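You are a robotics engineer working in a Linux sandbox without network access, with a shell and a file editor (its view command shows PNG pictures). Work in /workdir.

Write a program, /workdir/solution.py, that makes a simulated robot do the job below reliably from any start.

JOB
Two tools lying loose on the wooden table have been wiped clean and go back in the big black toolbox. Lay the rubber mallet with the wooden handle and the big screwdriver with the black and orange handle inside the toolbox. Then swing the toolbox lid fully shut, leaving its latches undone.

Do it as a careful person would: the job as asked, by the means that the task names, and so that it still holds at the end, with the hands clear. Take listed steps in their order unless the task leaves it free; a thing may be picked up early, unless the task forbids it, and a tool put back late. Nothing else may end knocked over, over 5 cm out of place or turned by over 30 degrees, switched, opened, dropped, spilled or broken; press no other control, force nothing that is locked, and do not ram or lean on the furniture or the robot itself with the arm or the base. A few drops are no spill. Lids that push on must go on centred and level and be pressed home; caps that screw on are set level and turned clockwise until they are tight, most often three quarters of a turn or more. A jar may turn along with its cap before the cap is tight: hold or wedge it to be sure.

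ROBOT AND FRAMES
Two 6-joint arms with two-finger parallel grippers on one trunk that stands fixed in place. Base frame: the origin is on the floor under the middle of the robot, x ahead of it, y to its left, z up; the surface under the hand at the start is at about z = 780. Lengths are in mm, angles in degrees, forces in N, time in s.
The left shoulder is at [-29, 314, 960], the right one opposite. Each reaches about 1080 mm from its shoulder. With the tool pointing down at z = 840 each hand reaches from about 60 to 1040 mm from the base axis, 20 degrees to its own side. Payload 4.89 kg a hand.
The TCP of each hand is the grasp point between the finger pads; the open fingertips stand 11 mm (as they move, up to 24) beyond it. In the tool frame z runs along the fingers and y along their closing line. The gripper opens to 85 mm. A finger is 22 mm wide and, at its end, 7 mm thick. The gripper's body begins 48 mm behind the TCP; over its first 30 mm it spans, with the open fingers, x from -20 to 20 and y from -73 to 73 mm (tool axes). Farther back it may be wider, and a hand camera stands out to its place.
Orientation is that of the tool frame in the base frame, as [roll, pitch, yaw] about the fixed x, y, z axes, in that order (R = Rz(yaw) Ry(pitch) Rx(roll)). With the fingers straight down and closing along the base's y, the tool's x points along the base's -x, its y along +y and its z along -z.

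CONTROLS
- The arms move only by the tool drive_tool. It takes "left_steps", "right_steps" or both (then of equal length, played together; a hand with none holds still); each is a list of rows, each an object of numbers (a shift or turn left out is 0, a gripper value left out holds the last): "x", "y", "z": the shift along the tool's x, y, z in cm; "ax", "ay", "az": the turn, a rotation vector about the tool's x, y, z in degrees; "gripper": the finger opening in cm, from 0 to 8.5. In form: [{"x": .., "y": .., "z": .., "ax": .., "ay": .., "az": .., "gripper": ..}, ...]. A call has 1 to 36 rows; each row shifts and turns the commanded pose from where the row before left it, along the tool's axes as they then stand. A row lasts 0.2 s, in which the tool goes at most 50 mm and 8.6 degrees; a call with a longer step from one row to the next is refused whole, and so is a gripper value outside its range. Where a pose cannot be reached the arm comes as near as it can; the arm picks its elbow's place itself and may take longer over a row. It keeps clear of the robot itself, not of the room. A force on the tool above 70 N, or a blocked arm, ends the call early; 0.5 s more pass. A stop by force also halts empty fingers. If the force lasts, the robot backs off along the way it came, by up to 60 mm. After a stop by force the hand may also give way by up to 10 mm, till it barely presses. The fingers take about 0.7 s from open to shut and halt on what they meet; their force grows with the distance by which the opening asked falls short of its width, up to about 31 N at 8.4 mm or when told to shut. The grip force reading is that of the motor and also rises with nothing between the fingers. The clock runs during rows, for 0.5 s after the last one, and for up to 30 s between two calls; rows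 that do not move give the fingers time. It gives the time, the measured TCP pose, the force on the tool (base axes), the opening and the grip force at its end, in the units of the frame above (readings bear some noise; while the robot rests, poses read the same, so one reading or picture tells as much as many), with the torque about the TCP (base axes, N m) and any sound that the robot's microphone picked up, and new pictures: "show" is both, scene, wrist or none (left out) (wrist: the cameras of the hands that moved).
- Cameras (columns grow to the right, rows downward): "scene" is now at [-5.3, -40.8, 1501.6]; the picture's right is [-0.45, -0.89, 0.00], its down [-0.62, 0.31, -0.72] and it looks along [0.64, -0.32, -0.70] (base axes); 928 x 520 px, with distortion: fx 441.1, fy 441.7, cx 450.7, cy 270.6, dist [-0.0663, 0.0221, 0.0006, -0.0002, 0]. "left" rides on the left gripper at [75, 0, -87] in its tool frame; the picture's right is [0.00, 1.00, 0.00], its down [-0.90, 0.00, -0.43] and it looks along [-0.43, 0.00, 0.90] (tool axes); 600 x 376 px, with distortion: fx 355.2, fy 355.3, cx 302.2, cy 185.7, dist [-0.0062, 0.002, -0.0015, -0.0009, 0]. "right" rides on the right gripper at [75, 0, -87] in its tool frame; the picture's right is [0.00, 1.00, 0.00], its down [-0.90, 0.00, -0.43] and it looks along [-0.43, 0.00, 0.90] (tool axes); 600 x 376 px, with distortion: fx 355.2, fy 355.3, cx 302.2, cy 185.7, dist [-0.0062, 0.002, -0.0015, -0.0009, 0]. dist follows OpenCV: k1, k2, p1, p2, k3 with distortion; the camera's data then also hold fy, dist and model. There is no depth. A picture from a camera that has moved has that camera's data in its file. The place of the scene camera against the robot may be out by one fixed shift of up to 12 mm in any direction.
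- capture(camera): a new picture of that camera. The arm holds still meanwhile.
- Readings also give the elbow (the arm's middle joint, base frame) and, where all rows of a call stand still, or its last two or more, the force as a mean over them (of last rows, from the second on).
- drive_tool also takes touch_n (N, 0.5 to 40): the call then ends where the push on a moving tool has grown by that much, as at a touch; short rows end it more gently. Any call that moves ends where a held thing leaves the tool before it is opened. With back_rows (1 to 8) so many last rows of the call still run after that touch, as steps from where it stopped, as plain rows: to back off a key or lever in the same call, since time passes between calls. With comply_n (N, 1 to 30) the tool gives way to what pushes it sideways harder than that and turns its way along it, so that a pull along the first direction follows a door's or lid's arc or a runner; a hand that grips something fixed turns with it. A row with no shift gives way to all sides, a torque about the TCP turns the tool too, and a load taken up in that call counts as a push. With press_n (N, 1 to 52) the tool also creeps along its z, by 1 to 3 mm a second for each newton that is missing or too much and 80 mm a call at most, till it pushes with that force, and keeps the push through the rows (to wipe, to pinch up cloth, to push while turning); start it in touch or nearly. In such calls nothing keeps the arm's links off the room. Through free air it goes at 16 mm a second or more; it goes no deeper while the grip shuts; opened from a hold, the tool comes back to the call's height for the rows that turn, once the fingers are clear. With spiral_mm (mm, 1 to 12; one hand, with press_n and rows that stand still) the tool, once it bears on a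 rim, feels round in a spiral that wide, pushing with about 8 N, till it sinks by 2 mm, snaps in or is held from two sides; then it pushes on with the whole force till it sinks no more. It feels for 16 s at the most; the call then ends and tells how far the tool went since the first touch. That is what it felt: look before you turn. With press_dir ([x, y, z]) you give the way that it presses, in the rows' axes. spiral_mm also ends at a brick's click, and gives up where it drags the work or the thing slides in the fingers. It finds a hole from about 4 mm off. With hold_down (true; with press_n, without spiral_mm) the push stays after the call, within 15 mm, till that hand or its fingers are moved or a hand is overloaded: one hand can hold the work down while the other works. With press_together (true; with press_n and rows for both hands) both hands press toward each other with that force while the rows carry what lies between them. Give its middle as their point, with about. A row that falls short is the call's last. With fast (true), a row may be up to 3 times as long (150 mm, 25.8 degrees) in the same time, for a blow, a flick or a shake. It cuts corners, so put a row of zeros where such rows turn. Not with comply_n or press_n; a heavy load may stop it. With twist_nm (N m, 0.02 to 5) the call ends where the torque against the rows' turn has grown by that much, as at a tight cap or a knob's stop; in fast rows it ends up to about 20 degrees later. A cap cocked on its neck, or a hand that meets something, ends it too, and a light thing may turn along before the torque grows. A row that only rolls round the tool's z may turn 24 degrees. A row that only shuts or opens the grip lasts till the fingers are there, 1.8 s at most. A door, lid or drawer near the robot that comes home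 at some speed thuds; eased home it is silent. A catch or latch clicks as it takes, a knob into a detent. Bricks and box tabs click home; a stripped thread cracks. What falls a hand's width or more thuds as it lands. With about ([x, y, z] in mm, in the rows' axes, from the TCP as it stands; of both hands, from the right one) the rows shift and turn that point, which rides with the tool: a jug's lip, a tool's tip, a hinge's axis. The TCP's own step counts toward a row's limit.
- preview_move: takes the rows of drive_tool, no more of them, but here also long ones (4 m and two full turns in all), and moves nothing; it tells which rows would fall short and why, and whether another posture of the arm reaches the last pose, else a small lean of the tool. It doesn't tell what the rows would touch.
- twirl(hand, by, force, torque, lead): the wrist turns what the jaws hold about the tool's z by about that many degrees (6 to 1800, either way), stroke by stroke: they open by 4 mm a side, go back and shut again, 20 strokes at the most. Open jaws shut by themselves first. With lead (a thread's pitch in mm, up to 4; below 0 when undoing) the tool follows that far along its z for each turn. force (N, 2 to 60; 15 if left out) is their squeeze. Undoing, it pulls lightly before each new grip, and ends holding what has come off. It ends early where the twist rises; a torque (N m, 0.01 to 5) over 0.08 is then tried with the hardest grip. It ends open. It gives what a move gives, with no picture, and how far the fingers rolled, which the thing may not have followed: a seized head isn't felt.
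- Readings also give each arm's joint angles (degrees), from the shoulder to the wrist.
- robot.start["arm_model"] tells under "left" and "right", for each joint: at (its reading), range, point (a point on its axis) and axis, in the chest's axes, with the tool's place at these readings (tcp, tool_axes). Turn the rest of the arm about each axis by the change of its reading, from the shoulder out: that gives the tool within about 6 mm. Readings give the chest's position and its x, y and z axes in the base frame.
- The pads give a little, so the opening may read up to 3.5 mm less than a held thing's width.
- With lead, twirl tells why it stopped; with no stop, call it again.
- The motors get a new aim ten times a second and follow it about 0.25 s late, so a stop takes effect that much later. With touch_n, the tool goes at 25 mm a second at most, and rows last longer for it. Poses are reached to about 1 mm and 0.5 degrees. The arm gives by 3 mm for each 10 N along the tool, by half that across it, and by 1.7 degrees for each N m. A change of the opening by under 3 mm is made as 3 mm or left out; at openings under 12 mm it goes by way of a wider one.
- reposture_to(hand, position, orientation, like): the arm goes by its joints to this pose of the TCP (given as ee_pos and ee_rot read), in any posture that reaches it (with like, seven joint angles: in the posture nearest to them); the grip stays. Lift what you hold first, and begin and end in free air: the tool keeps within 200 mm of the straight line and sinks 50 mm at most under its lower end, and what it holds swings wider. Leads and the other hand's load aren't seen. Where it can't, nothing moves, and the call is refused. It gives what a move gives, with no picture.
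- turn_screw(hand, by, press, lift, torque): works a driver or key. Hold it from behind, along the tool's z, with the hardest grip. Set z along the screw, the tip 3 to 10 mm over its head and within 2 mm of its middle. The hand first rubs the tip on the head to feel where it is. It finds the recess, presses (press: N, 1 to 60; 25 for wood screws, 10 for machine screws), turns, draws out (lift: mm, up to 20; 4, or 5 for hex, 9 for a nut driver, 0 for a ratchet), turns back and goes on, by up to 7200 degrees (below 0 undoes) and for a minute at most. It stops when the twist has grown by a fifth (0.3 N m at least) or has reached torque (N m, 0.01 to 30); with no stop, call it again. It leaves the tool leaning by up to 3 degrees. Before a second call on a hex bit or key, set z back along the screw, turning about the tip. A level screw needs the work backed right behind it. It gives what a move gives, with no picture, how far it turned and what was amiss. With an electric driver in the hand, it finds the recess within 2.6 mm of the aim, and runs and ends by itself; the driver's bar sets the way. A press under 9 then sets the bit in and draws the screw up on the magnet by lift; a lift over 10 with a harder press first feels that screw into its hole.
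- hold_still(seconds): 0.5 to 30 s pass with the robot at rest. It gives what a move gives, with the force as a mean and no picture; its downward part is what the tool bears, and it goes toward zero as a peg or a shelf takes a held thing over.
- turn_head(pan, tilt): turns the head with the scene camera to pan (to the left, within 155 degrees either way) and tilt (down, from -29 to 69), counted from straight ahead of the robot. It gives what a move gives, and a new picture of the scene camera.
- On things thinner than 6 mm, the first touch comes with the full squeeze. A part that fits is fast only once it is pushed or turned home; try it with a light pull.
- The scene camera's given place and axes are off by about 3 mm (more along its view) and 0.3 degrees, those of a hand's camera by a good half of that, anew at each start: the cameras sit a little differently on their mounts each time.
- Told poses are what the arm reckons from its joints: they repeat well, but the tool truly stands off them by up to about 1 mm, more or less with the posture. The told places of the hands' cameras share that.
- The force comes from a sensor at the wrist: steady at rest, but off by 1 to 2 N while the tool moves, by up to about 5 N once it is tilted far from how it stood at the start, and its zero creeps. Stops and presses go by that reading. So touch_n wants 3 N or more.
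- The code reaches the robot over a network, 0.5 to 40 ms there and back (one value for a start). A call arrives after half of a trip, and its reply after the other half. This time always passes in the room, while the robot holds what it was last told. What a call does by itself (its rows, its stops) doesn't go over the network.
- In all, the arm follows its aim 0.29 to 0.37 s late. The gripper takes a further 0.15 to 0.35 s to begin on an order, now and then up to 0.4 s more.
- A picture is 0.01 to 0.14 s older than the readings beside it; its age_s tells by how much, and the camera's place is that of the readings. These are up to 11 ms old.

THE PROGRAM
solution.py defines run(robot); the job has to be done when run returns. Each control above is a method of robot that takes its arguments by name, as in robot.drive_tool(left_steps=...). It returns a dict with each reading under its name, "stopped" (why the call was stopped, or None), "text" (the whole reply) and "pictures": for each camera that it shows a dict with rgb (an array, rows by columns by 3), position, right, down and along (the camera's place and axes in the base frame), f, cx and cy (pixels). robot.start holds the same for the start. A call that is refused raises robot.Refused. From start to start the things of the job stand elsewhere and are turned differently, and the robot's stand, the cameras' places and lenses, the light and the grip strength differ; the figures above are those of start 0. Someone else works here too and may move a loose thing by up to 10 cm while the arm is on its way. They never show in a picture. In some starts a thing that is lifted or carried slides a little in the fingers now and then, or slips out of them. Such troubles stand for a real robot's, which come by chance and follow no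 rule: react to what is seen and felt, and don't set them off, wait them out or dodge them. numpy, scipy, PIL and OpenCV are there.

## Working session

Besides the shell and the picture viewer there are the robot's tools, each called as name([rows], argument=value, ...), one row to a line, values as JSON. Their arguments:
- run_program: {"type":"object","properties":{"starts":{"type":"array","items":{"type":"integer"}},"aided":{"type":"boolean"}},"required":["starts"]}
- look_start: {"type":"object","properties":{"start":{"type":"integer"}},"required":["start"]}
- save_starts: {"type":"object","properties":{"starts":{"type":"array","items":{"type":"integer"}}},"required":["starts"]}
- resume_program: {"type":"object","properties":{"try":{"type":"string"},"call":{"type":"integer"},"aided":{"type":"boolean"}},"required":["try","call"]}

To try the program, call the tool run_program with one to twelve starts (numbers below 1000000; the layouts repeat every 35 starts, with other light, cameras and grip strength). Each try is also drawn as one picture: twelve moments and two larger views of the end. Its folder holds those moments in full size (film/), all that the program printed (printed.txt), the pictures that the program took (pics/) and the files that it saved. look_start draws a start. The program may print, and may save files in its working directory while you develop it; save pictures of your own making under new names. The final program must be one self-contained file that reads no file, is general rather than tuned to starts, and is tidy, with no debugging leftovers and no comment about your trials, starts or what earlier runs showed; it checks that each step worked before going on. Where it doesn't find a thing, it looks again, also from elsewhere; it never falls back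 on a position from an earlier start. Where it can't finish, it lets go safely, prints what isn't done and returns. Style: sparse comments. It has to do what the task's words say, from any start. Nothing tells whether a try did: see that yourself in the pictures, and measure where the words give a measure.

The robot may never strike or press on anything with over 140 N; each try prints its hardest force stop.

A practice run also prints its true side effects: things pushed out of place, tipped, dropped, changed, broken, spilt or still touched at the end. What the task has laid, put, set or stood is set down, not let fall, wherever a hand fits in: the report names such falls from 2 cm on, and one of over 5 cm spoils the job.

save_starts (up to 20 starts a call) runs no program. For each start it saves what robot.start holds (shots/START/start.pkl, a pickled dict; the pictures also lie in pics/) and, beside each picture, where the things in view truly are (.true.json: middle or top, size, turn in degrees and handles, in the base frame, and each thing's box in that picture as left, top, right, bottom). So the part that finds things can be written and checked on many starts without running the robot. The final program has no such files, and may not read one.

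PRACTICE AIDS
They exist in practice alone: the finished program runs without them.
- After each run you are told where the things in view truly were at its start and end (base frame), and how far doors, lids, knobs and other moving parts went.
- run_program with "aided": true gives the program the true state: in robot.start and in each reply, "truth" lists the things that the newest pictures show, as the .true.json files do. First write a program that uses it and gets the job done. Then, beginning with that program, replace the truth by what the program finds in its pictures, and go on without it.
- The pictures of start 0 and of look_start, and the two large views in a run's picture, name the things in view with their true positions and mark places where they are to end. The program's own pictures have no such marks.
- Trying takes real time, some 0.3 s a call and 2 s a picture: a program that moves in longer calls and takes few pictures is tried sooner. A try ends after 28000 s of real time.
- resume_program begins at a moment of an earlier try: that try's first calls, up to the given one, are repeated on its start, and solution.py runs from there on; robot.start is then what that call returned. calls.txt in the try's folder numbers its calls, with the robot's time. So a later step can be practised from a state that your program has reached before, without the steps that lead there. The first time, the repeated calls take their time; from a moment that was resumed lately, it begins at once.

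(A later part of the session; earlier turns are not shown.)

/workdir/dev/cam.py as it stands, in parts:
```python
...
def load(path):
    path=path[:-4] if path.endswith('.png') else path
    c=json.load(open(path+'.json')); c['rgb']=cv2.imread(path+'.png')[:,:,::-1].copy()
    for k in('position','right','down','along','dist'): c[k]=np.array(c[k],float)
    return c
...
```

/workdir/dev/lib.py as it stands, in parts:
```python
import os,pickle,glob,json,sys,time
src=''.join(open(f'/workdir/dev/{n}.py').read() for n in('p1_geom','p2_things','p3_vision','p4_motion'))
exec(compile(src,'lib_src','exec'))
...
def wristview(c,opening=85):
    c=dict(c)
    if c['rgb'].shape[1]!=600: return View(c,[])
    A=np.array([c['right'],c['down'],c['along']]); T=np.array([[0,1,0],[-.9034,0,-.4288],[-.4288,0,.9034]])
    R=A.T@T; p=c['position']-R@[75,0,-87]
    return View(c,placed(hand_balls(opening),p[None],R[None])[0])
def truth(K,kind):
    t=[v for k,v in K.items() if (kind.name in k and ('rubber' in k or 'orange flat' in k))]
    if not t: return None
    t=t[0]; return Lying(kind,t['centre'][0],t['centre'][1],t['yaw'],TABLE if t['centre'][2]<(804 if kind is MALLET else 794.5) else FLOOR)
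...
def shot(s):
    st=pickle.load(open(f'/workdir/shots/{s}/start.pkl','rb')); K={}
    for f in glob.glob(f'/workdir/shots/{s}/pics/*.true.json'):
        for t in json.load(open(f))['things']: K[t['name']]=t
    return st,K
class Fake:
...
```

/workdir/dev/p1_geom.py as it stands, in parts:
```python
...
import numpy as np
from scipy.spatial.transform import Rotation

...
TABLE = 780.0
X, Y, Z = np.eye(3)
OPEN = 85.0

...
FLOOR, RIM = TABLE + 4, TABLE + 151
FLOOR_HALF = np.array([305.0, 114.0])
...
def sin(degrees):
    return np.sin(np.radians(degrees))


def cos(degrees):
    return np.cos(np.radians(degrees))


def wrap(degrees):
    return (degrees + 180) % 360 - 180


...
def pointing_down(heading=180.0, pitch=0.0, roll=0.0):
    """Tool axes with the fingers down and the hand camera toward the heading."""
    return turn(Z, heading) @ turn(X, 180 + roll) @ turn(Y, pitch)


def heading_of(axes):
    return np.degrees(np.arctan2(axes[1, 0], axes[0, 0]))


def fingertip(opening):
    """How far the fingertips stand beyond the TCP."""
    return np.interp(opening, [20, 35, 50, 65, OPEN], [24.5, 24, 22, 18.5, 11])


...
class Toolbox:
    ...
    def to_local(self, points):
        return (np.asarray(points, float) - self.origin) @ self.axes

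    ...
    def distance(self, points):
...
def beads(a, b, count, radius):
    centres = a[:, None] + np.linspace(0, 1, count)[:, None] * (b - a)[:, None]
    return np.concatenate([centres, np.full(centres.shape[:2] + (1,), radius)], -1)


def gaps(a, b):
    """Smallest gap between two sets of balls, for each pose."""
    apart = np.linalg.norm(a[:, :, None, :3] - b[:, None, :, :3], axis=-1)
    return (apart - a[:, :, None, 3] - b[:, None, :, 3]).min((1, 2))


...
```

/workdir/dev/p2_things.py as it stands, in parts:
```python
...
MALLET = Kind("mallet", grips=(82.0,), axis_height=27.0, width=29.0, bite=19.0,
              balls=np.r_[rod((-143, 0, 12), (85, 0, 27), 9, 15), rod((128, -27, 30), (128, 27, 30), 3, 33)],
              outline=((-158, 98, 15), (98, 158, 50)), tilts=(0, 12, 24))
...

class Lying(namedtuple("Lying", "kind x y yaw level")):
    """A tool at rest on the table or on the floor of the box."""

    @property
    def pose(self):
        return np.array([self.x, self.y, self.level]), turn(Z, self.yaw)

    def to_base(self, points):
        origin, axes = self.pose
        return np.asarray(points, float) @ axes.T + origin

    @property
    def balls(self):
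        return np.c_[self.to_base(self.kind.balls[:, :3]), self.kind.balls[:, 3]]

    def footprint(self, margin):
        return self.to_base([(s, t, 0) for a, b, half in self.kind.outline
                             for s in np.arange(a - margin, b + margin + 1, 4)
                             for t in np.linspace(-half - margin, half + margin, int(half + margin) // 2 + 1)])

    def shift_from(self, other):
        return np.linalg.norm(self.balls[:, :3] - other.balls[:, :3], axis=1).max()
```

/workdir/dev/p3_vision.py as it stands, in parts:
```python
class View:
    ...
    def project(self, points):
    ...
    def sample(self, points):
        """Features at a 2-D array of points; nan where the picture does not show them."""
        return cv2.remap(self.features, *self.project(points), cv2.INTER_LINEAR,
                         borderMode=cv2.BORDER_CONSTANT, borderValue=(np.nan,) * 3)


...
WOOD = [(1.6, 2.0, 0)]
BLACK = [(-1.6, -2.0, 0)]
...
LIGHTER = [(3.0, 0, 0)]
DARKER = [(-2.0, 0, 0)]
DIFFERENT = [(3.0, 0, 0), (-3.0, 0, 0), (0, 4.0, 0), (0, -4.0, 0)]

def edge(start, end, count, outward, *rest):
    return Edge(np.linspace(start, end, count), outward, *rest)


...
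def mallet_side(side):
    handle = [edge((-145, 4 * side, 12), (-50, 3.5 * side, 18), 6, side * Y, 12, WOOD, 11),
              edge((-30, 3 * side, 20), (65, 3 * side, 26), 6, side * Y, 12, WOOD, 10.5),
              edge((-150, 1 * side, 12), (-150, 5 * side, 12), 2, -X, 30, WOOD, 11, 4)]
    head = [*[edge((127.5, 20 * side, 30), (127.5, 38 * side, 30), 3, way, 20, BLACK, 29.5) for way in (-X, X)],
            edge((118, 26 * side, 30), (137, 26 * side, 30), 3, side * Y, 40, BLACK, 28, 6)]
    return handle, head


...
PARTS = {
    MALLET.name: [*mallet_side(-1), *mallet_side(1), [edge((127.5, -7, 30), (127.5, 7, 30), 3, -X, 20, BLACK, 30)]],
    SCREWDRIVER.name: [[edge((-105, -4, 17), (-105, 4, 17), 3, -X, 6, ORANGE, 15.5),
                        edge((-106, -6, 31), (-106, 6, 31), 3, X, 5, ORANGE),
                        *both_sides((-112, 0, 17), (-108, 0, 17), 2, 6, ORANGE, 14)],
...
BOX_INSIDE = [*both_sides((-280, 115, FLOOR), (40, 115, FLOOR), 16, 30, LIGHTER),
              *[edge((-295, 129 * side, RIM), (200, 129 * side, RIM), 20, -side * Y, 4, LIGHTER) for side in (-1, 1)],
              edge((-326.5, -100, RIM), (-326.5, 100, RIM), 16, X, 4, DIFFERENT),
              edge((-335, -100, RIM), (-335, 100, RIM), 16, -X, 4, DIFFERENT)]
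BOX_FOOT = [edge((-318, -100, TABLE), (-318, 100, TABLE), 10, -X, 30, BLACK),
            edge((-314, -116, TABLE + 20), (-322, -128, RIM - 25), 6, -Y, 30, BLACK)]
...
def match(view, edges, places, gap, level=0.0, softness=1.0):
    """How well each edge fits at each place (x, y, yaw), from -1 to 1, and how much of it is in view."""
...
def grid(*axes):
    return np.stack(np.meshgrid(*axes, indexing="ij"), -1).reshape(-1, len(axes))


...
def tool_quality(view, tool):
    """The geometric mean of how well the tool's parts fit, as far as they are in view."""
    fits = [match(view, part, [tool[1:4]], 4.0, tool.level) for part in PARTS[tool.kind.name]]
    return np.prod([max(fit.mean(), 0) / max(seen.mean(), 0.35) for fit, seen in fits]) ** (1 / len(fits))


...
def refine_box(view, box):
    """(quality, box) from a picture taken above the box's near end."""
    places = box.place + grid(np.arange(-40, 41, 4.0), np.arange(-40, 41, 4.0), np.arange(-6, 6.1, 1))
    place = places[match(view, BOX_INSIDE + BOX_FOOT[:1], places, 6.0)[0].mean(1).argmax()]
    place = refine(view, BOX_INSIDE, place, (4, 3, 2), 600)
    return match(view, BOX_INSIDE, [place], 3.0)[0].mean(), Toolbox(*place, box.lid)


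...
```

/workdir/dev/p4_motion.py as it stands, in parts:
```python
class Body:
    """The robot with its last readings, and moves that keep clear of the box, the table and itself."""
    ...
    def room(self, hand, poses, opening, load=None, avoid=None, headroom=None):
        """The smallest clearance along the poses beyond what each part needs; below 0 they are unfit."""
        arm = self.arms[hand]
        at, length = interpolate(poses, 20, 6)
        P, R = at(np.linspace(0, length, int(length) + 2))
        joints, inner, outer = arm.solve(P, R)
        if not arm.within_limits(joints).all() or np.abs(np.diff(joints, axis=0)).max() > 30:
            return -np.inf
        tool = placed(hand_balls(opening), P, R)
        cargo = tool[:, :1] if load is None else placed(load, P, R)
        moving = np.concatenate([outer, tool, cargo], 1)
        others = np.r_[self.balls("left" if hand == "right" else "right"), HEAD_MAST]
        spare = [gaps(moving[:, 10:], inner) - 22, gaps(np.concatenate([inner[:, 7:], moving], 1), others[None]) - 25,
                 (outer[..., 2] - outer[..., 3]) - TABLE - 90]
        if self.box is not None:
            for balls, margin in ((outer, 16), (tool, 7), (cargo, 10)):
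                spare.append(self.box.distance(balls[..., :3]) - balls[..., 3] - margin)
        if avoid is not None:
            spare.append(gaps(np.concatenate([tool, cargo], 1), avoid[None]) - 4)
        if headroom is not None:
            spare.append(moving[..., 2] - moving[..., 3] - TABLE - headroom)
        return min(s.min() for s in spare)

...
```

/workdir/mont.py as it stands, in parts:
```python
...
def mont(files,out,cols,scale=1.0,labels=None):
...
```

```bash
cd /workdir && python3 - <<'E'
s=open('dev/p3_vision.py').read()
s=s.replace('''6, side * Y, 12, WOOD, 10.5),
              edge((-150, 1 * side, 12), (-150, 5 * side, 12), 2, -X, 30, WOOD, 11, 4)]''','''6, side * Y, 12, WOOD, 10.5)]''')
s=s.replace('''    MALLET.name: [*mallet_side(-1), *mallet_side(1), [edge((127.5, -7, 30), (127.5, 7, 30), 3, -X, 20, BLACK, 30)]],''',
'''    MALLET.name: [*mallet_side(-1), *mallet_side(1),
                  [edge((-150, -5, 12), (-150, 5, 12), 3, -X, 30, WOOD, 11, 4)],
                  [edge((127.5, -7, 30), (127.5, 7, 30), 3, -X, 20, BLACK, 30)]],''')
s=s.replace('''"""The geometric mean of how well the tool's parts fit, as far as they are in view."""''','''"""The geometric mean of how well the tool's parts fit; what is out of view counts for little."""''')
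s=s.replace("max(fit.mean(), 0) / max(seen.mean(), 0.35) for","max(fit.mean() + 0.25 * (1 - seen.mean()), 0) for")
open('dev/p3_vision.py','w').write(s)
E
time python3 dev/t9.py
```

```text
('mallet', 'box') false [0.44 0.42 0.41 0.4 ] miss []
    true 14 [0.69 0.69 0.69 0.7  0.71 0.71 0.72 0.72] err [1.32 1.86 0.43] [1.34 1.56 0.37] [4.36 4.07 1.05]
('mallet', 'left') false [0.57 0.57 0.55 0.54] miss []
    true 2 [0.56 0.59] err [-1.05  0.5  -1.1 ] [4.9  2.84 0.13] [5.95 3.33 1.23]
('mallet', 'mallet210') false [0.48 0.48 0.47 0.47] miss []
    true 9 [0.73 0.78 0.78 0.81 0.84 0.85 0.85 0.86] err [ 0.83  2.76 -0.06] [1.28 0.98 0.26] [2.86 3.85 0.51]
('mallet', 'mallet70') false [0.47 0.47 0.47 0.47] miss []
    true 9 [0.58 0.59 0.63 0.63 0.63 0.64 0.65 0.65] err [0.42 2.54 0.22] [1.04 0.95 0.27] [2.5  3.49 0.81]
('mallet', 'right') false [0.5  0.49 0.48 0.47] miss []
    true 29 [0.7  0.73 0.73 0.74 0.75 0.75 0.76 0.76] err [-0.96  0.84 -0.35] [2.42 2.12 0.33] [4.59 5.98 1.  ]
('mallet', 'scene') false [0.55 0.54 0.51 0.51] miss []
    true 27 [0.   0.   0.3  0.53 0.62 0.66 0.68 0.69] err [ 5.89  1.52 -0.55] [6.31 3.54 0.45] [18.4   9.14  1.43]
('mallet', 'screwdriver210') false [0.33 0.33 0.32 0.32] miss []
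('mallet', 'screwdriver70') false [0.37 0.34 0.33 0.32] miss []
('screwdriver', 'box') false [0.43 0.41 0.41 0.41] miss []
    true 7 [0.68 0.7  0.73 0.74 0.74 0.75 0.75] err [-0.69 -0.22  0.02] [1.45 2.35 0.35] [3.23 3.78 0.69]
('screwdriver', 'left') false [0.48 0.46 0.46 0.46] miss []
    true 12 [0.64 0.71 0.71 0.72 0.72 0.76 0.76 0.77] err [-2.33  0.28 -0.04] [2.16 1.81 0.4 ] [6.14 3.73 0.67]
('screwdriver', 'mallet210') false [0.33 0.31 0.27 0.25] miss []
('screwdriver', 'mallet70') false [0.41 0.28 0.28 0.26] miss []
('screwdriver', 'right') false [0.47 0.47 0.45 0.44] miss []
    true 20 [0.64 0.68 0.68 0.69 0.72 0.73 0.73 0.74] err [-0.08  0.18  0.22] [2.38 1.97 0.47] [4.65 4.83 1.29]
('screwdriver', 'scene') false [0.57 0.56 0.55 0.54] miss []
    true 28 [0.59 0.62 0.63 0.64 0.66 0.67 0.67 0.67] err [ 0.38 -0.88  0.05] [3.87 4.54 0.49] [ 8.83 11.39  0.92]
('screwdriver', 'screwdriver210') false [0.35 0.28 0.26 0.14] miss []
    true 7 [0.55 0.56 0.74 0.74 0.75 0.75 0.77] err [-0.62 -0.21 -0.02] [1.28 2.35 0.28] [2.82 3.21 0.53]
('screwdriver', 'screwdriver70') false [0.21 0.2  0.   0.  ] miss []
    true 7 [0.41 0.45 0.67 0.69 0.69 0.69 0.71] err [-0.56 -0.29  0.09] [1.26 2.41 0.85] [3.28 3.65 2.06]
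real	0m56.514s
user	1m48.057s
sys	0m0.275s
```

```bash
cd /workdir && cat > dev/t11.py <<'E'
exec(open('dev/lib.py').read())
sys.path.insert(0,'.'); from mont import mont
ims=[];lab=[]
for f in sorted(glob.glob('runs/00[47]*/p03_box.pkl')):
    c,K,names=pickle.load(open(f,'rb')); v=wristview(c); box=Toolbox(*K['toolbox']['top'][:2],0)
    xs=np.arange(-375,-285,.4); ys=np.arange(-260,160,.6)
    u,w=v.project(box.to_base(grid(xs,ys,[RIM]).reshape(len(xs),len(ys),3)))
    im=cv2.remap((255*(c['rgb']/255.)**.5).astype(np.uint8)[:,:,::-1].copy(),u,w,cv2.INTER_CUBIC)
    for x in(-335,-326.5):
        for k in range(0,len(ys),60): cv2.line(im,(k,int((x+375)/.4)),(k+6,int((x+375)/.4)),(0,255,0),1)
    ims.append(im); lab.append(f[9:-12])
mont(ims,'v/a.png',3,1,lab)
E
python3 dev/t11.py
```

```text
(no output)
```

View /workdir/v/a.png

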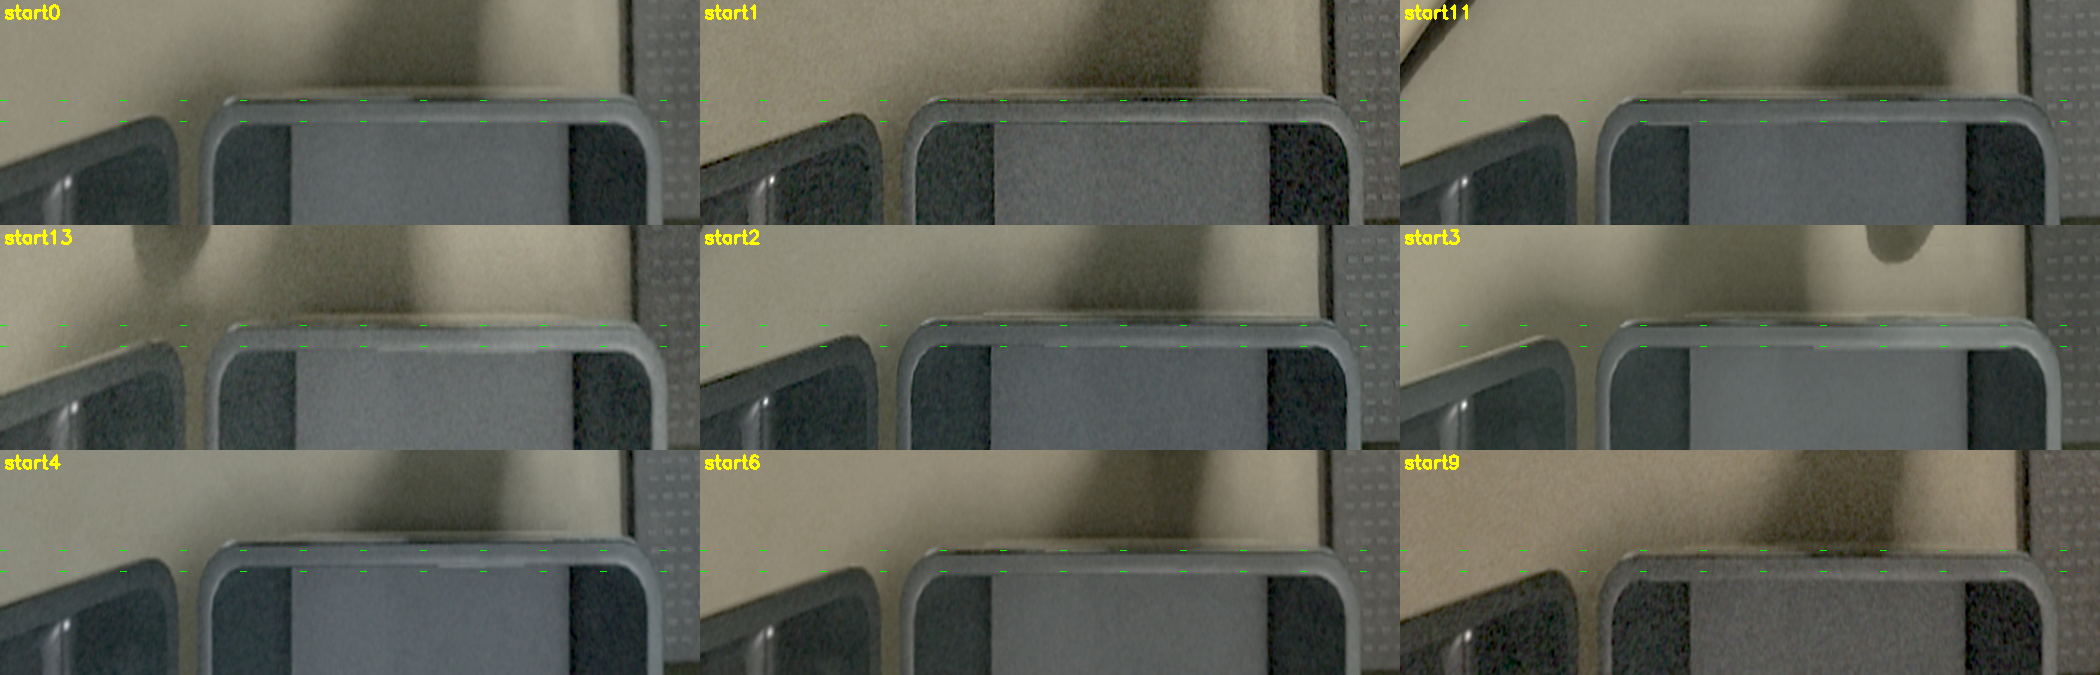

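```bash
cd /workdir && python3 - <<'E'
s=open('dev/p3_vision.py').read()
s=s.replace('''              edge((-326.5, -100, RIM), (-326.5, 100, RIM), 16, X, 4, DIFFERENT),
              edge((-335, -100, RIM), (-335, 100, RIM), 16, -X, 4, DIFFERENT)]''',
'''              *[edge((-325.5, 94 * side, RIM), (-325.5, 108 * side, RIM), 4, X, 4, LIGHTER) for side in (-1, 1)],
              *[edge((-335.5, 8 * side, RIM), (-335.5, 110 * side, RIM), 8, -X, 5, GREYER) for side in (-1, 1)]]''')
s=s.replace("DIFFERENT = [(3.0, 0, 0), (-3.0, 0, 0), (0, 4.0, 0), (0, -4.0, 0)]","GREYER = [(0, -4.0, 0)]")
s=s.replace("BOX_INSIDE + BOX_FOOT[:1], places, 6.0","BOX_INSIDE, places, 6.0")
open('dev/p3_vision.py','w').write(s)
E
cat > dev/t12.py <<'E'
exec(open('dev/lib.py').read())
np.set_printoptions(precision=2)
rng=np.random.default_rng(0)
for f in sorted(glob.glob('runs/00[47]*/p*_box.pkl')):
    c,K,names=pickle.load(open(f,'rb')); v=wristview(c); box=Toolbox(*K['toolbox']['top'][:2],0); t0=time.time()
    q,b=refine_box(v,Toolbox(*(box.place+rng.uniform(-1,1,3)*[25,25,3]))); t1=time.time()
    q2,b2=refine_box(v,Toolbox(*(box.place+[rng.choice([-80,0,80]),rng.choice([-80,80]),0])))
    q3,b3=refine_box(v,Toolbox(*(box.place+[rng.choice([-80,80]),0,0])))
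    print(f[5:],'%.2f'%q,b.place-box.place,'wrong %.2f %.2f'%(q2,q3),'%.1fs'%(t1-t0),match(v,BOX_INSIDE,[b.place],3.)[0][0])
E
python3 dev/t12.py
```

```text
004_start0/p03_box.pkl 0.90 [-0.14 -1.77  0.17] wrong 0.18 0.49 0.1s [0.98 1.   0.76 0.79 0.96 1.   0.86 0.82]
004_start0/p09_box.pkl 0.89 [-0.85 -1.88  0.12] wrong 0.33 0.46 0.1s [0.98 1.   0.77 0.77 0.96 1.   0.84 0.81]
004_start0/p15_box.pkl 0.90 [-0.93 -1.58  0.12] wrong 0.28 0.43 0.1s [0.98 0.99 0.77 0.82 0.96 1.   0.84 0.82]
007_start1/p03_box.pkl 0.89 [-0.26 -0.42  0.15] wrong 0.16 0.46 0.1s [0.98 0.99 0.76 0.79 0.96 1.   0.81 0.82]
007_start1/p08_box.pkl 0.90 [-0.64 -0.61  0.08] wrong 0.13 0.49 0.1s [0.99 0.99 0.77 0.84 0.96 1.   0.83 0.84]
007_start1/p13_box.pkl 0.91 [-1.31  0.13  0.06] wrong 0.25 0.45 0.1s [0.99 0.99 0.82 0.84 0.97 1.   0.86 0.83]
007_start11/p03_box.pkl 0.89 [ 0.12 -3.4   0.22] wrong 0.23 0.45 0.1s [0.98 0.99 0.76 0.79 0.96 1.   0.83 0.77]
007_start13/p03_box.pkl 0.89 [0.61 1.19 0.06] wrong 0.50 0.49 0.1s [0.98 1.   0.75 0.79 0.96 1.   0.87 0.79]
007_start13/p08_box.pkl 0.89 [ 0.43  1.26 -0.04] wrong 0.43 0.45 0.1s [0.98 1.   0.75 0.78 0.95 1.   0.86 0.81]
007_start13/p13_box.pkl 0.90 [ 0.25  1.35 -0.02] wrong 0.33 0.47 0.1s [0.98 1.   0.75 0.78 0.96 1.   0.88 0.82]
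007_start2/p03_box.pkl 0.89 [-0.99 -4.03 -0.17] wrong 0.15 0.49 0.1s [0.99 1.   0.77 0.78 0.95 1.   0.85 0.81]
007_start3/p03_box.pkl 0.89 [-0.79 -3.55 -0.01] wrong 0.15 0.47 0.1s [0.98 1.   0.76 0.76 0.96 1.   0.82 0.79]
007_start3/p08_box.pkl 0.88 [-0.81 -3.55  0.04] wrong 0.32 0.42 0.1s [0.98 1.   0.75 0.75 0.95 1.   0.83 0.81]
007_start3/p13_box.pkl 0.88 [-0.4  -3.35 -0.03] wrong 0.18 0.47 0.1s [0.98 1.   0.75 0.75 0.96 1.   0.82 0.79]
007_start4/p03_box.pkl 0.90 [-3.45 -0.97  0.29] wrong 0.17 0.45 0.1s [0.98 1.   0.76 0.83 0.96 1.   0.84 0.82]
007_start4/p08_box.pkl 0.89 [-3.28 -1.07  0.28] wrong 0.36 0.44 0.1s [0.98 1.   0.76 0.78 0.96 1.   0.83 0.81]
007_start4/p13_box.pkl 0.90 [-3.52 -1.26  0.24] wrong 0.15 0.44 0.1s [0.98 1.   0.81 0.82 0.95 1.   0.84 0.81]
007_start6/p03_box.pkl 0.89 [ 0.78 -2.41  0.01] wrong 0.28 0.46 0.1s [0.98 0.99 0.77 0.79 0.95 1.   0.85 0.81]
007_start6/p08_box.pkl 0.89 [ 0.73 -1.74  0.16] wrong 0.16 0.49 0.1s [0.98 0.99 0.76 0.79 0.96 1.   0.83 0.81]
007_start6/p13_box.pkl 0.89 [ 0.48 -2.09  0.01] wrong 0.27 0.44 0.1s [0.99 0.99 0.77 0.79 0.96 1.   0.85 0.81]
007_start9/p03_box.pkl 0.89 [ 2.6  -4.15  0.07] wrong 0.18 0.44 0.1s [0.98 0.99 0.76 0.83 0.97 1.   0.84 0.77]
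007_start9/p08_box.pkl 0.89 [ 2.16 -4.13  0.03] wrong 0.26 0.51 0.1s [0.98 0.98 0.76 0.83 0.97 1.   0.83 0.8 ]
007_start9/p13_box.pkl 0.90 [ 1.52 -3.97  0.11] wrong 0.32 0.49 0.1s [0.98 0.98 0.82 0.83 0.94 1.   0.84 0.8 ]
```

```bash
cd /workdir && cat >> dev/p3_vision.py <<'E'


class Floor:
    """Which cells of the box's floor are taken by small things or cannot be seen."""
    CELL = 3.0

    def __init__(self, view, box):
        self.box = box
        xs, ys = (np.arange(-half, half, self.CELL) for half in FLOOR_HALF - 6)
        self.corner = np.array([xs[0], ys[0]])
        plan = view.sample(box.to_base(grid(xs, ys, [FLOOR + 4])).reshape(len(xs), len(ys), 3))
        filled = np.where(np.isnan(plan), np.nanmedian(plan, (0, 1)), plan)
        odd = np.abs(plan - median_filter(filled, (13, 13, 1), mode="nearest")) / [0.25, 0.2, 0.2]
        self.taken = np.pad(~(odd.max(-1) < 1), 1, constant_values=True)

    def share_taken(self, points):
        cells = np.rint((self.box.to_local(points)[..., :2] - self.corner) / self.CELL).astype(int) + 1
        rows, cols = np.moveaxis(np.clip(cells, 0, np.array(self.taken.shape) - 1), -1, 0)
        return self.taken[rows, cols].mean(-1)
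E
sed -i 's/^from scipy.spatial.transform import Rotation/from scipy.ndimage import median_filter\nfrom scipy.spatial.transform import Rotation/' dev/p1_geom.py
cat > dev/t13.py <<'E'
exec(open('dev/lib.py').read())
sys.path.insert(0,'.'); from mont import mont
ims=[];lab=[]
for f in sorted(glob.glob('runs/00[47]*/p0[38]_box.pkl'))[:15]:
    c,K,names=pickle.load(open(f,'rb')); v=wristview(c); q,box=refine_box(v,Toolbox(*K['toolbox']['top'][:2],0)); t0=time.time()
    fl=Floor(v,box)
    xs, ys = (np.arange(-half, half, 3) for half in FLOOR_HALF - 6)
    u,w=v.project(box.to_base(grid(xs,ys,[FLOOR+4]).reshape(len(xs),len(ys),3)))
    im=cv2.remap((255*(c['rgb']/255.)**.5).astype(np.uint8)[:,:,::-1].copy(),u,w,cv2.INTER_CUBIC)
    im[fl.taken[1:-1,1:-1],2]=255
    ims.append(im.transpose(1,0,2).copy()); lab.append(f[9:-8])
print(time.time()-t0)
mont(ims,'v/a.png',3,3,lab)
E
python3 dev/t13.py
```

```text
0.07720637321472168
```

View /workdir/v/a.png

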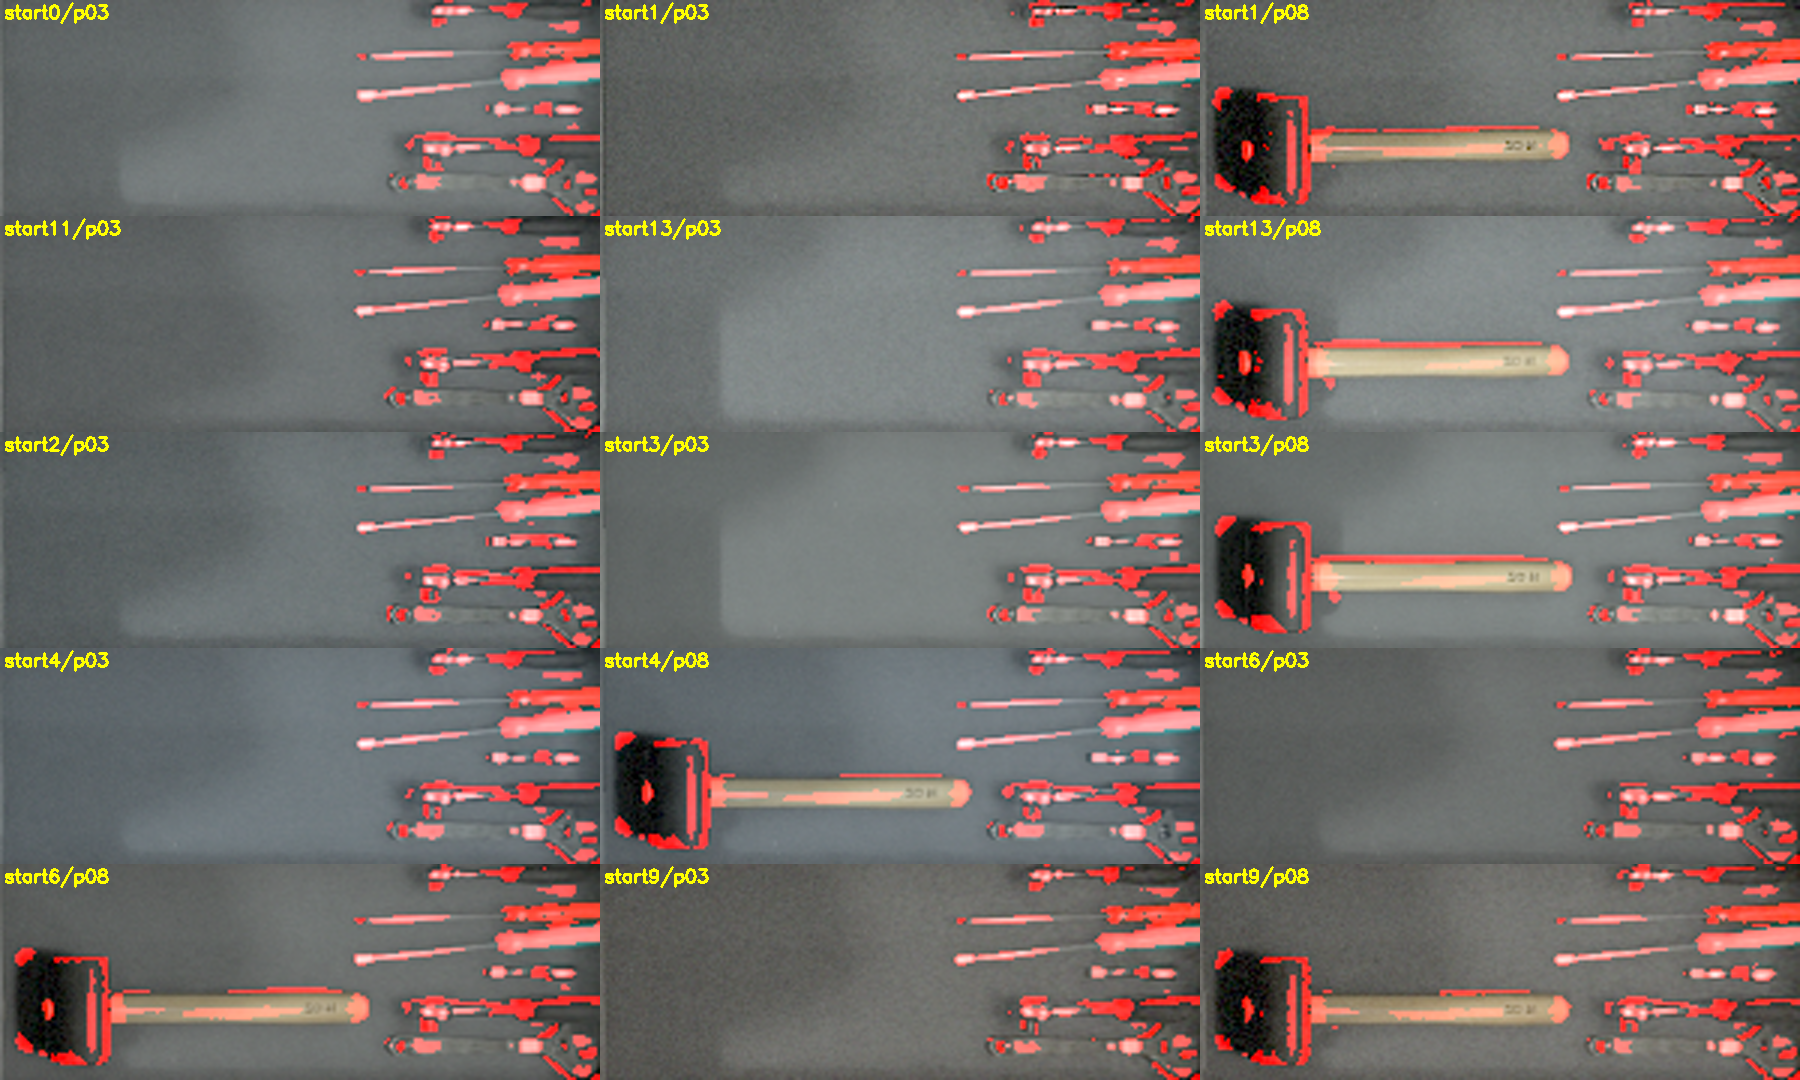

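```bash
cd /workdir && python3 - <<'E'
s=open('dev/p2_things.py').read()
a=s.index('Kind = '); b=s.index('class Lying')
s=s[:a]+'''# grips: places along the handle; leans: tilts of the wrist toward the handle's end; bite: how far the
# fingertips go past the handle's axis; lane: the preferred distance from the box's centre line.
Kind = namedtuple("Kind", "name grips leans round_handle axis_height width bite lane balls outline")


def rod(start, end, count, radius):
    return beads(np.array([start], float), np.array([end], float), count, radius)[0]


MALLET = Kind("mallet", grips=(82.0,), leans=(0, 12, -12, 24, 34), round_handle=False,
              axis_height=27.0, width=28.0, bite=19.0, lane=42.0,
              balls=np.r_[rod((-148, 0, 12), (85, 0, 27), 10, 15), rod((128, -25, 30), (128, 25, 30), 3, 32)],
              outline=((-163, 98, 15), (98, 158, 50)))
SCREWDRIVER = Kind("screwdriver", grips=(-58.0, -76.0), leans=(0, 12, -12, 24, -24, 34, -34), round_handle=True,
                   axis_height=15.5, width=33.0, bite=13.0, lane=-30.0,
                   balls=np.r_[rod((-104, 0, 17), (-14, 0, 13), 5, 17), rod((10, 0, 12), (116, 0, 6), 7, 5)],
                   outline=((-120, 0, 17), (0, 120, 4)))


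'''+s[b:]
open('dev/p2_things.py','w').write(s)
s=open('dev/p4_motion.py').read()
s=s.replace('''                 (outer[..., 2] - outer[..., 3]) - TABLE - 90]''','''                 outer[..., 2] - outer[..., 3] - TABLE - 90, tool[:, :6, 2] - tool[:, :6, 3] - TABLE - 40]''')
open('dev/p4_motion.py','w').write(s)
E
cat > dev/p5_plan.py <<'E'


JAW, LET_GO = 56.0, 50.0
CLEAR, HOVER, OVER_RIM = 45.0, 70.0, 205.0

Grasp = namedtuple("Grasp", "along flip lean roll")
Plan = namedtuple("Plan", "pick carry place goal")


def hand_at(tool, grasp):
    """The hand's pose round the tool's handle, with the fingertips just off what it lies on."""
    kind = tool.kind
    axes = pointing_down(tool.yaw + grasp.flip, grasp.lean * cos(grasp.flip), grasp.roll)
    corner = 11 * abs(axes[2, 0]) + (JAW / 2 + 5) * abs(axes[2, 1])
    bite = min(kind.bite, (kind.axis_height - 2.5 - corner) / -axes[2, 2])
    return tool.to_base([grasp.along, 0, kind.axis_height]) + axes[:, 2] * (bite - fingertip(kind.width)), axes


def above(pose, height):
    """The pose drawn back along the fingers until they are clear, and raised from there."""
    p, R = pose
    back = min(height, CLEAR)
    return p - back * R[:, 2] + (height - back) * Z, R


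def grasps(tool):
    """The ways to take the tool with a sure bite, the plainest first."""
    def cost(g):
        twist = abs(wrap(tool.yaw + g.flip - 180)) / 15
        return abs(g.lean) + 1.5 * abs(g.roll) + twist + abs(g.along - kind.grips[0]) + 25 * (kind is MALLET and g.flip > 0)

    def bite(g):
        p, R = hand_at(tool, g)
        return (p - tool.to_base([g.along, 0, kind.axis_height])) @ R[:, 2] + fingertip(kind.width)

    kind = tool.kind
    options = itertools.product(kind.grips, (0, 180), kind.leans, (0, 6, -6, 11, -11, 18, -18))
    return sorted((g for g in map(Grasp._make, options) if bite(g) > 6), key=cost)


def free_places(kind, floor, others):
    """Where the tool can lie lengthwise on the box's floor, the best first."""
    box, ranked = floor.box, []
    outline = Lying(kind, 0, 0, 0, 0).footprint(7)
    for x, y, yaw in grid(np.arange(-180, 181, 10.0), np.arange(-72, 73, 8.0), (0, 180)):
        goal = Lying(kind, *box.to_base([x, y, 0])[:2], box.yaw + yaw, FLOOR)
        taken = floor.share_taken(goal.to_base(outline))
        gap = 15 if others is None else min(15, gaps(goal.balls[None], others[None])[0])
        if taken < 0.03 and gap > 3:
            ranked.append((3000 * taken - 2 * gap + abs(y - kind.lane) + 0.1 * x, len(ranked), goal))
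    return [goal for _, _, goal in sorted(ranked)]


class Planner:
    """Finds a grasp on a tool that also suits a free place in the box, and the way between them."""

    def __init__(self, body, tool, goals, others):
        self.body, self.tool, self.goals, self.others = body, tool, goals, others
        self.placings = {}

    def plans(self):
        for grasp in grasps(self.tool):
            pick = hand_at(self.tool, grasp)
            if self.body.room(HAND, [above(pick, HOVER), above(pick, CLEAR), pick], JAW, avoid=self.others) < 0:
                continue
            balls = self.tool.balls
            load = np.c_[(balls[:, :3] - pick[0]) @ pick[1], balls[:, 3]]
            key = grasp._replace(roll=0) if self.tool.kind.round_handle else grasp
            if key not in self.placings:
                self.placings[key] = self.placing(key, load)
            if self.placings[key]:
                place, goal = self.placings[key]
                carry = self.carry(pick, place, load)
                if carry:
                    yield Plan(pick, carry, place, goal)

    def placing(self, grasp, load):
        for goal in self.goals[:150]:
            for roll in (0, 8, -8, 14, -14) if self.tool.kind.round_handle else (grasp.roll,):
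                place = hand_at(goal, grasp._replace(roll=roll))
                way = [above(place, OVER_RIM), above(place, CLEAR), place]
                if self.body.room(HAND, way, LET_GO, load, self.others) >= 0:
                    return place, goal
        return None

    def carry(self, pick, place, load):
        """Poses from the pick to just above the place, entering the box over its near end."""
        body, box, width = self.body, self.body.box, self.tool.kind.width
        last = above(place, CLEAR)
        if body.room(HAND, [above(pick, CLEAR), last], width, load, self.others) >= 0:
            return [above(pick, CLEAR), last]
        need = min(0, body.room(HAND, [pick, pick], width, load) - 1)
        end = above(place, OVER_RIM)
        vias = [box.to_base([x, y, 0]) + Z * end[0][2] for x in (-450, -500, -550) for y in (30, 100, 170, -40)]
        lifts = (OVER_RIM,) if self.tool.level == FLOOR else (110, 60, 20)
        for back, lift in itertools.product((0, 70, 140), lifts):
            p, R = above(pick, lift)
            drawn = p - back * box.axes[:, 0]
            way = [above(pick, min(lift, CLEAR)), (p, R), (drawn, R), (drawn + Z * max(0, 110 - lift), R)]
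            if body.room(HAND, [pick] + way, width, load) >= need:
                route = body.route(HAND, way[-1], end, width, load, vias, headroom=70)
                if route:
                    return way + route + [last]
        return None
E
sed -i 's/^OPEN = 85.0/OPEN = 85.0\nHAND, IDLE_HAND = "right", "left"/' dev/p1_geom.py
sed -i "s/'p4_motion')/'p4_motion','p5_plan')/" dev/lib.py
cat > dev/t14.py <<'E'
exec(open('dev/lib.py').read())
from multiprocessing import Pool
c,K,_=pickle.load(open('runs/007_start1/p03_box.pkl','rb')); FL=Floor(wristview(c),Toolbox(900,-446,0))
def setup(s):
    st,K=shot(s); b=Body(Fake(st)); b.readings=dict(st); b.readings['left_ee_pos']=[330,450,1300]; b.readings['left_ee_rot']=[180,0,180]
    b.box=FL.box=Toolbox(*K['toolbox']['top'][:2],0); return b,K
def job(a):
    s,seed=a; rng=np.random.default_rng(seed*100+s); b,K=setup(s); out=[]; others=None
    for kind in(MALLET,SCREWDRIVER):
        T=truth(K,kind)
        while True:
            t=T
            if seed:
                r=rng.uniform(40,100); an=rng.uniform(0,360); t=T._replace(x=T.x+r*cos(an),y=T.y+r*sin(an),yaw=T.yaw+rng.uniform(-25,25))
            L=b.box.to_local(t.balls[:,:3])
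            if not seed or (L[:,0].min()>-705 and (b.box.distance(t.balls[:,:3])-t.balls[:,3]).min()>0): break
        t0=time.time(); goals=free_places(kind,FL,others); pl=next(Planner(b,t,goals,others).plans(),None)
        if pl is None: out.append((s,seed,kind.name,None,t[1:4],time.time()-t0)); others=goals[0].balls; continue
        tilt=lambda R:np.degrees(np.arccos(-R[2,2]))
        out.append((s,seed,kind.name,(tilt(pl.pick[1]),tilt(pl.place[1]),heading_of(pl.place[1]),*b.box.to_local([pl.goal.x,pl.goal.y,0])[:2],pl.goal.yaw,len(pl.carry)),t[1:4],time.time()-t0)); others=pl.goal.balls
    return out
if __name__=='__main__':
  with Pool(2) as p: R=sum(p.map(job,[(s,k) for k in range(int(sys.argv[1]),int(sys.argv[2])) for s in range(20)],1),[])
  for r in R:
    if r[1]==0 or r[3] is None or r[3][0]>13 or r[5]>6: print(r[:3],None if r[3] is None else np.array(r[3]),np.array(r[4]),'%.1fs'%r[5])
  print(len(R),sum(r[3] is None for r in R))
E
time python3 dev/t14.py 0 1
```

```text
(0, 0, 'mallet') [   0.    0.    0. -130.   40.    0.   13.] [ 430. -649.   90.] 0.1s
(0, 0, 'screwdriver') [   0.    8.   -0. -170.  -32.  180.   13.] [385.  48. -17.] 0.2s
(1, 0, 'mallet') [   0.    0.    0. -130.   40.    0.   13.] [ 380. -649.   90.] 0.1s
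(1, 0, 'screwdriver') [   0.    8.   -0. -170.  -32.  180.   13.] [ 307. -150.   13.] 0.2s
(2, 0, 'mallet') [   0.    0.    0. -130.   40.    0.   13.] [ 477. -766.  136.] 0.1s
(2, 0, 'screwdriver') [   0.    8.   -0. -170.  -32.  180.   13.] [424. -69. -80.] 0.2s
(3, 0, 'mallet') [   0.    0.  180. -120.   40.  180.   17.] [ 508. -455.   89.] 0.2s
(3, 0, 'screwdriver') [   0.   14.  180. -170.  -32.  180.   13.] [323.  -5. 129.] 0.2s
(4, 0, 'mallet') [   0.    0.    0. -130.   40.    0.   13.] [ 407. -699.   81.] 0.1s
(4, 0, 'screwdriver') [   0.    8.    0. -170.  -32.    0.   13.] [ 305. -148.  151.] 0.1s
(5, 0, 'mallet') [   0.    0.    0. -130.   40.    0.   13.] [ 451. -574.   94.] 0.1s
(5, 0, 'screwdriver') [   0.    8.   -0. -170.  -32.  180.   13.] [426.  21.  64.] 0.2s
(6, 0, 'mallet') [   0.    0.    0. -130.   40.    0.   13.] [ 485. -544.   95.] 0.1s
(6, 0, 'screwdriver') [   0.    8.   -0. -170.  -32.  180.   13.] [393. -81. -49.] 0.2s
(7, 0, 'mallet') [   0.    0.    0. -130.   40.    0.   13.] [ 380. -649.   90.] 0.1s
(7, 0, 'screwdriver') [   0.    8.   -0. -170.  -32.  180.   13.] [ 302. -125.   60.] 0.2s
(8, 0, 'mallet') [   0.    0.    0. -130.   40.    0.   13.] [ 380. -649.   90.] 0.1s
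(8, 0, 'screwdriver') [   0.    8.    0. -170.  -32.    0.   13.] [ 269. -125. -130.] 0.1s
(9, 0, 'mallet') [   0.    0.    0. -130.   40.    0.   13.] [ 380. -649.   90.] 0.1s
(9, 0, 'screwdriver') [   0.    8.   -0. -170.  -32.  180.   13.] [ 250. -232.  -69.] 0.2s
(10, 0, 'mallet') [   0.    0.    0. -130.   40.    0.   13.] [ 457. -699.   79.] 0.1s
(10, 0, 'screwdriver') [   0.    8.    0. -170.  -32.    0.   13.] [ 358.   16. -139.] 0.1s
(11, 0, 'mallet') [   0.    0.    0. -130.   40.    0.   13.] [ 572. -806.  130.] 0.1s
(11, 0, 'screwdriver') [   0.    8.   -0. -170.  -32.  180.   13.] [457. -31.  64.] 0.2s
(12, 0, 'mallet') [   0.    0.    0. -130.   40.    0.   13.] [ 452. -707.   80.] 0.1s
(12, 0, 'screwdriver') [  34.    34.8  174.6 -170.   -32.     0.    13. ] [ 245. -331.   77.] 0.2s
(13, 0, 'mallet') [   0.    0.  180. -120.   40.  180.   13.] [ 501. -482.  -80.] 0.1s
(13, 0, 'screwdriver') [   0.   14.  180. -170.  -32.  180.   13.] [336.  87.  99.] 0.2s
(14, 0, 'mallet') [   0.    0.    0. -130.   40.    0.   13.] [ 380. -649.   90.] 0.1s
(14, 0, 'screwdriver') [   0.    8.    0. -170.  -32.    0.   13.] [ 379.   82. -116.] 0.1s
(15, 0, 'mallet') [   0.    0.  180. -120.   40.  180.   17.] [ 464. -585.  102.] 0.2s
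(15, 0, 'screwdriver') [   0.   14.  180. -100.  -32.    0.   13.] [446. -37.   1.] 0.2s
(16, 0, 'mallet') [   0.    0.  180. -120.   40.  180.   17.] [ 380. -599.   90.] 0.2s
(16, 0, 'screwdriver') [   0.   14.  180. -100.  -32.    0.   13.] [415. 134.  85.] 0.2s
(17, 0, 'mallet') [   0.    0.    0. -130.   40.    0.   13.] [ 448. -715.   82.] 0.1s
(17, 0, 'screwdriver') [  nan    8.    0. -170.  -32.    0.   13.] [ 380.   38. -177.] 0.1s
(18, 0, 'mallet') [   0.    0.  180. -120.   40.  180.   17.] [ 511. -595.   87.] 0.2s
(18, 0, 'screwdriver') [   0.   14.  180. -170.  -32.  180.   13.] [ 378. -187.  103.] 0.2s
(19, 0, 'mallet') [   0.    0.  180. -120.   40.  180.   17.] [ 380. -599.   90.] 0.2s
(19, 0, 'screwdriver') [   0.   14.  180. -100.  -32.    0.   13.] [ 278. -155.  -43.] 0.2s
40 0/workdir/dev/t14.py:19: RuntimeWarning: invalid value encountered in arccos
  tilt=lambda R:np.degrees(np.arccos(-R[2,2]))

real	0m3.684s
user	0m6.570s
sys	0m0.180s
```

```bash
cd /workdir && python3 - <<'E'
s=open('dev/p5_plan.py').read()
a=s.index('    outline = Lying(kind'); b=s.index('    return [goal for')
s=s[:a]+'''    outlines = [Lying(kind, 0, 0, 0, 0).footprint(margin) for margin in (6, 18)]
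    for x, y, yaw in grid(np.arange(-180, 181, 10.0), np.arange(-72, 73, 8.0), (0, 180)):
        goal = Lying(kind, *box.to_base([x, y, 0])[:2], box.yaw + yaw, FLOOR)
        under, around = (floor.share_taken(goal.to_base(outline)) for outline in outlines)
        gap = 15 if others is None else min(15, gaps(goal.balls[None], others[None])[0])
        if under < 0.03 and gap > 3:
            cost = 3000 * under + 300 * around - 2 * gap + abs(y - kind.lane) + 0.05 * x
            ranked.append((cost, len(ranked), goal))
'''+s[b:]
open('dev/p5_plan.py','w').write(s)
E
sed -i 's/np.arccos(-R\[2,2\])/np.arccos(min(1,-R[2,2]))/' dev/t14.py
time python3 dev/t14.py 0 1 | cut -c1-100 | awk 'NR%5==0'; time python3 dev/t14.py 1 16; python3 -c "
exec(open('dev/lib.py').read()); st,K=shot(0); print(st['arm_model']['right']['range'])"
```

```text
(2, 0, 'mallet') [   0.    0.  180. -120.   40.  180.   17.] [ 477. -766.  136.] 0.6s
(4, 0, 'screwdriver') [   0.    8.  180. -160.  -32.  180.   13.] [ 305. -148.  151.] 0.2s
(7, 0, 'mallet') [   0.    0.  180. -120.   40.  180.   17.] [ 380. -649.   90.] 0.3s
(9, 0, 'screwdriver') [   0.    8.   -0. -160.  -32.  180.   13.] [ 250. -232.  -69.] 0.2s
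(12, 0, 'mallet') [   0.    0.  180. -120.   40.  180.   17.] [ 452. -707.   80.] 0.3s
(14, 0, 'screwdriver') [   0.    8.  180. -160.  -32.  180.   13.] [ 379.   82. -116.] 0.2s
(17, 0, 'mallet') [   0.    0.  180. -120.   40.  180.   17.] [ 448. -715.   82.] 0.3s
(19, 0, 'screwdriver') [   0.   14.  180. -100.  -32.    0.   13.] [ 278. -155.  -43.] 0.3s
(15, 3, 'mallet') [  21.5   21.5   -3.8 -120.    40.   180.    13. ] [ 548.2 -589.7  112.4] 0.6s
(12, 4, 'screwdriver') None [ 217.1 -368.1   99.3] 0.3s
(12, 7, 'screwdriver') [  13.4   14.4    1.7 -160.   -32.   180.    13. ] [ 236.3 -273.    70.4] 0.2s
(6, 8, 'mallet') [  16.2   16.2  177.7 -100.    40.   180.    17. ] [ 513.8 -483.    97.2] 0.6s
(15, 8, 'mallet') [  21.5   21.5    3.8 -130.   -32.     0.    13. ] [ 541.8 -594.7  115.3] 1.1s
(12, 9, 'mallet') [  21.5   21.5  176.2 -100.    40.   180.    17. ] [ 530.  -702.1  100.5] 0.3s
(12, 9, 'screwdriver') [  13.4   14.4    1.7 -160.   -32.   180.    13. ] [ 279.6 -386.    72.3] 0.3s
(18, 9, 'mallet') [  16.2   16.2 -177.7 -120.    48.   180.    17. ] [ 564.8 -580.4  101.4] 0.9s
(6, 12, 'mallet') [  21.5   21.5    3.8 -110.    16.     0.    13. ] [ 522.7 -577.6  101.6] 0.7s
(12, 12, 'screwdriver') [  13.4   14.4    1.7 -160.   -32.   180.    13. ] [ 278.  -378.2   64.6] 0.2s
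(10, 13, 'mallet') [  13.4   13.4 -178.7 -120.    40.   180.    13. ] [ 481.  -743.3   65.1] 0.3s
(13, 13, 'mallet') None [ 560.9 -477.7  -78.1] 0.3s
(6, 15, 'mallet') [  21.5   21.5  176.2 -100.    48.   180.    17. ] [ 525.6 -563.1   99.2] 0.4s
(12, 15, 'screwdriver') [  24.    27.6    6.1 -150.   -32.   180.    13. ] [ 225.8 -288.5   73. ] 0.3s
(15, 15, 'mallet') [  21.5   21.5    3.8 -130.   -32.     0.    13. ] [ 516.7 -637.6   93.7] 0.8s
600 2
[[-170.0, 170.0], [-95.0, 112.0], [0.0, 0.0], [2.0, 164.0], [-66.0, 273.0], [-170.0, 170.0], [-175.0, 175.0]]
real	0m6.272s
user	0m11.847s
sys	0m0.310s

real	1m49.458s
user	3m35.671s
sys	0m1.635s
```

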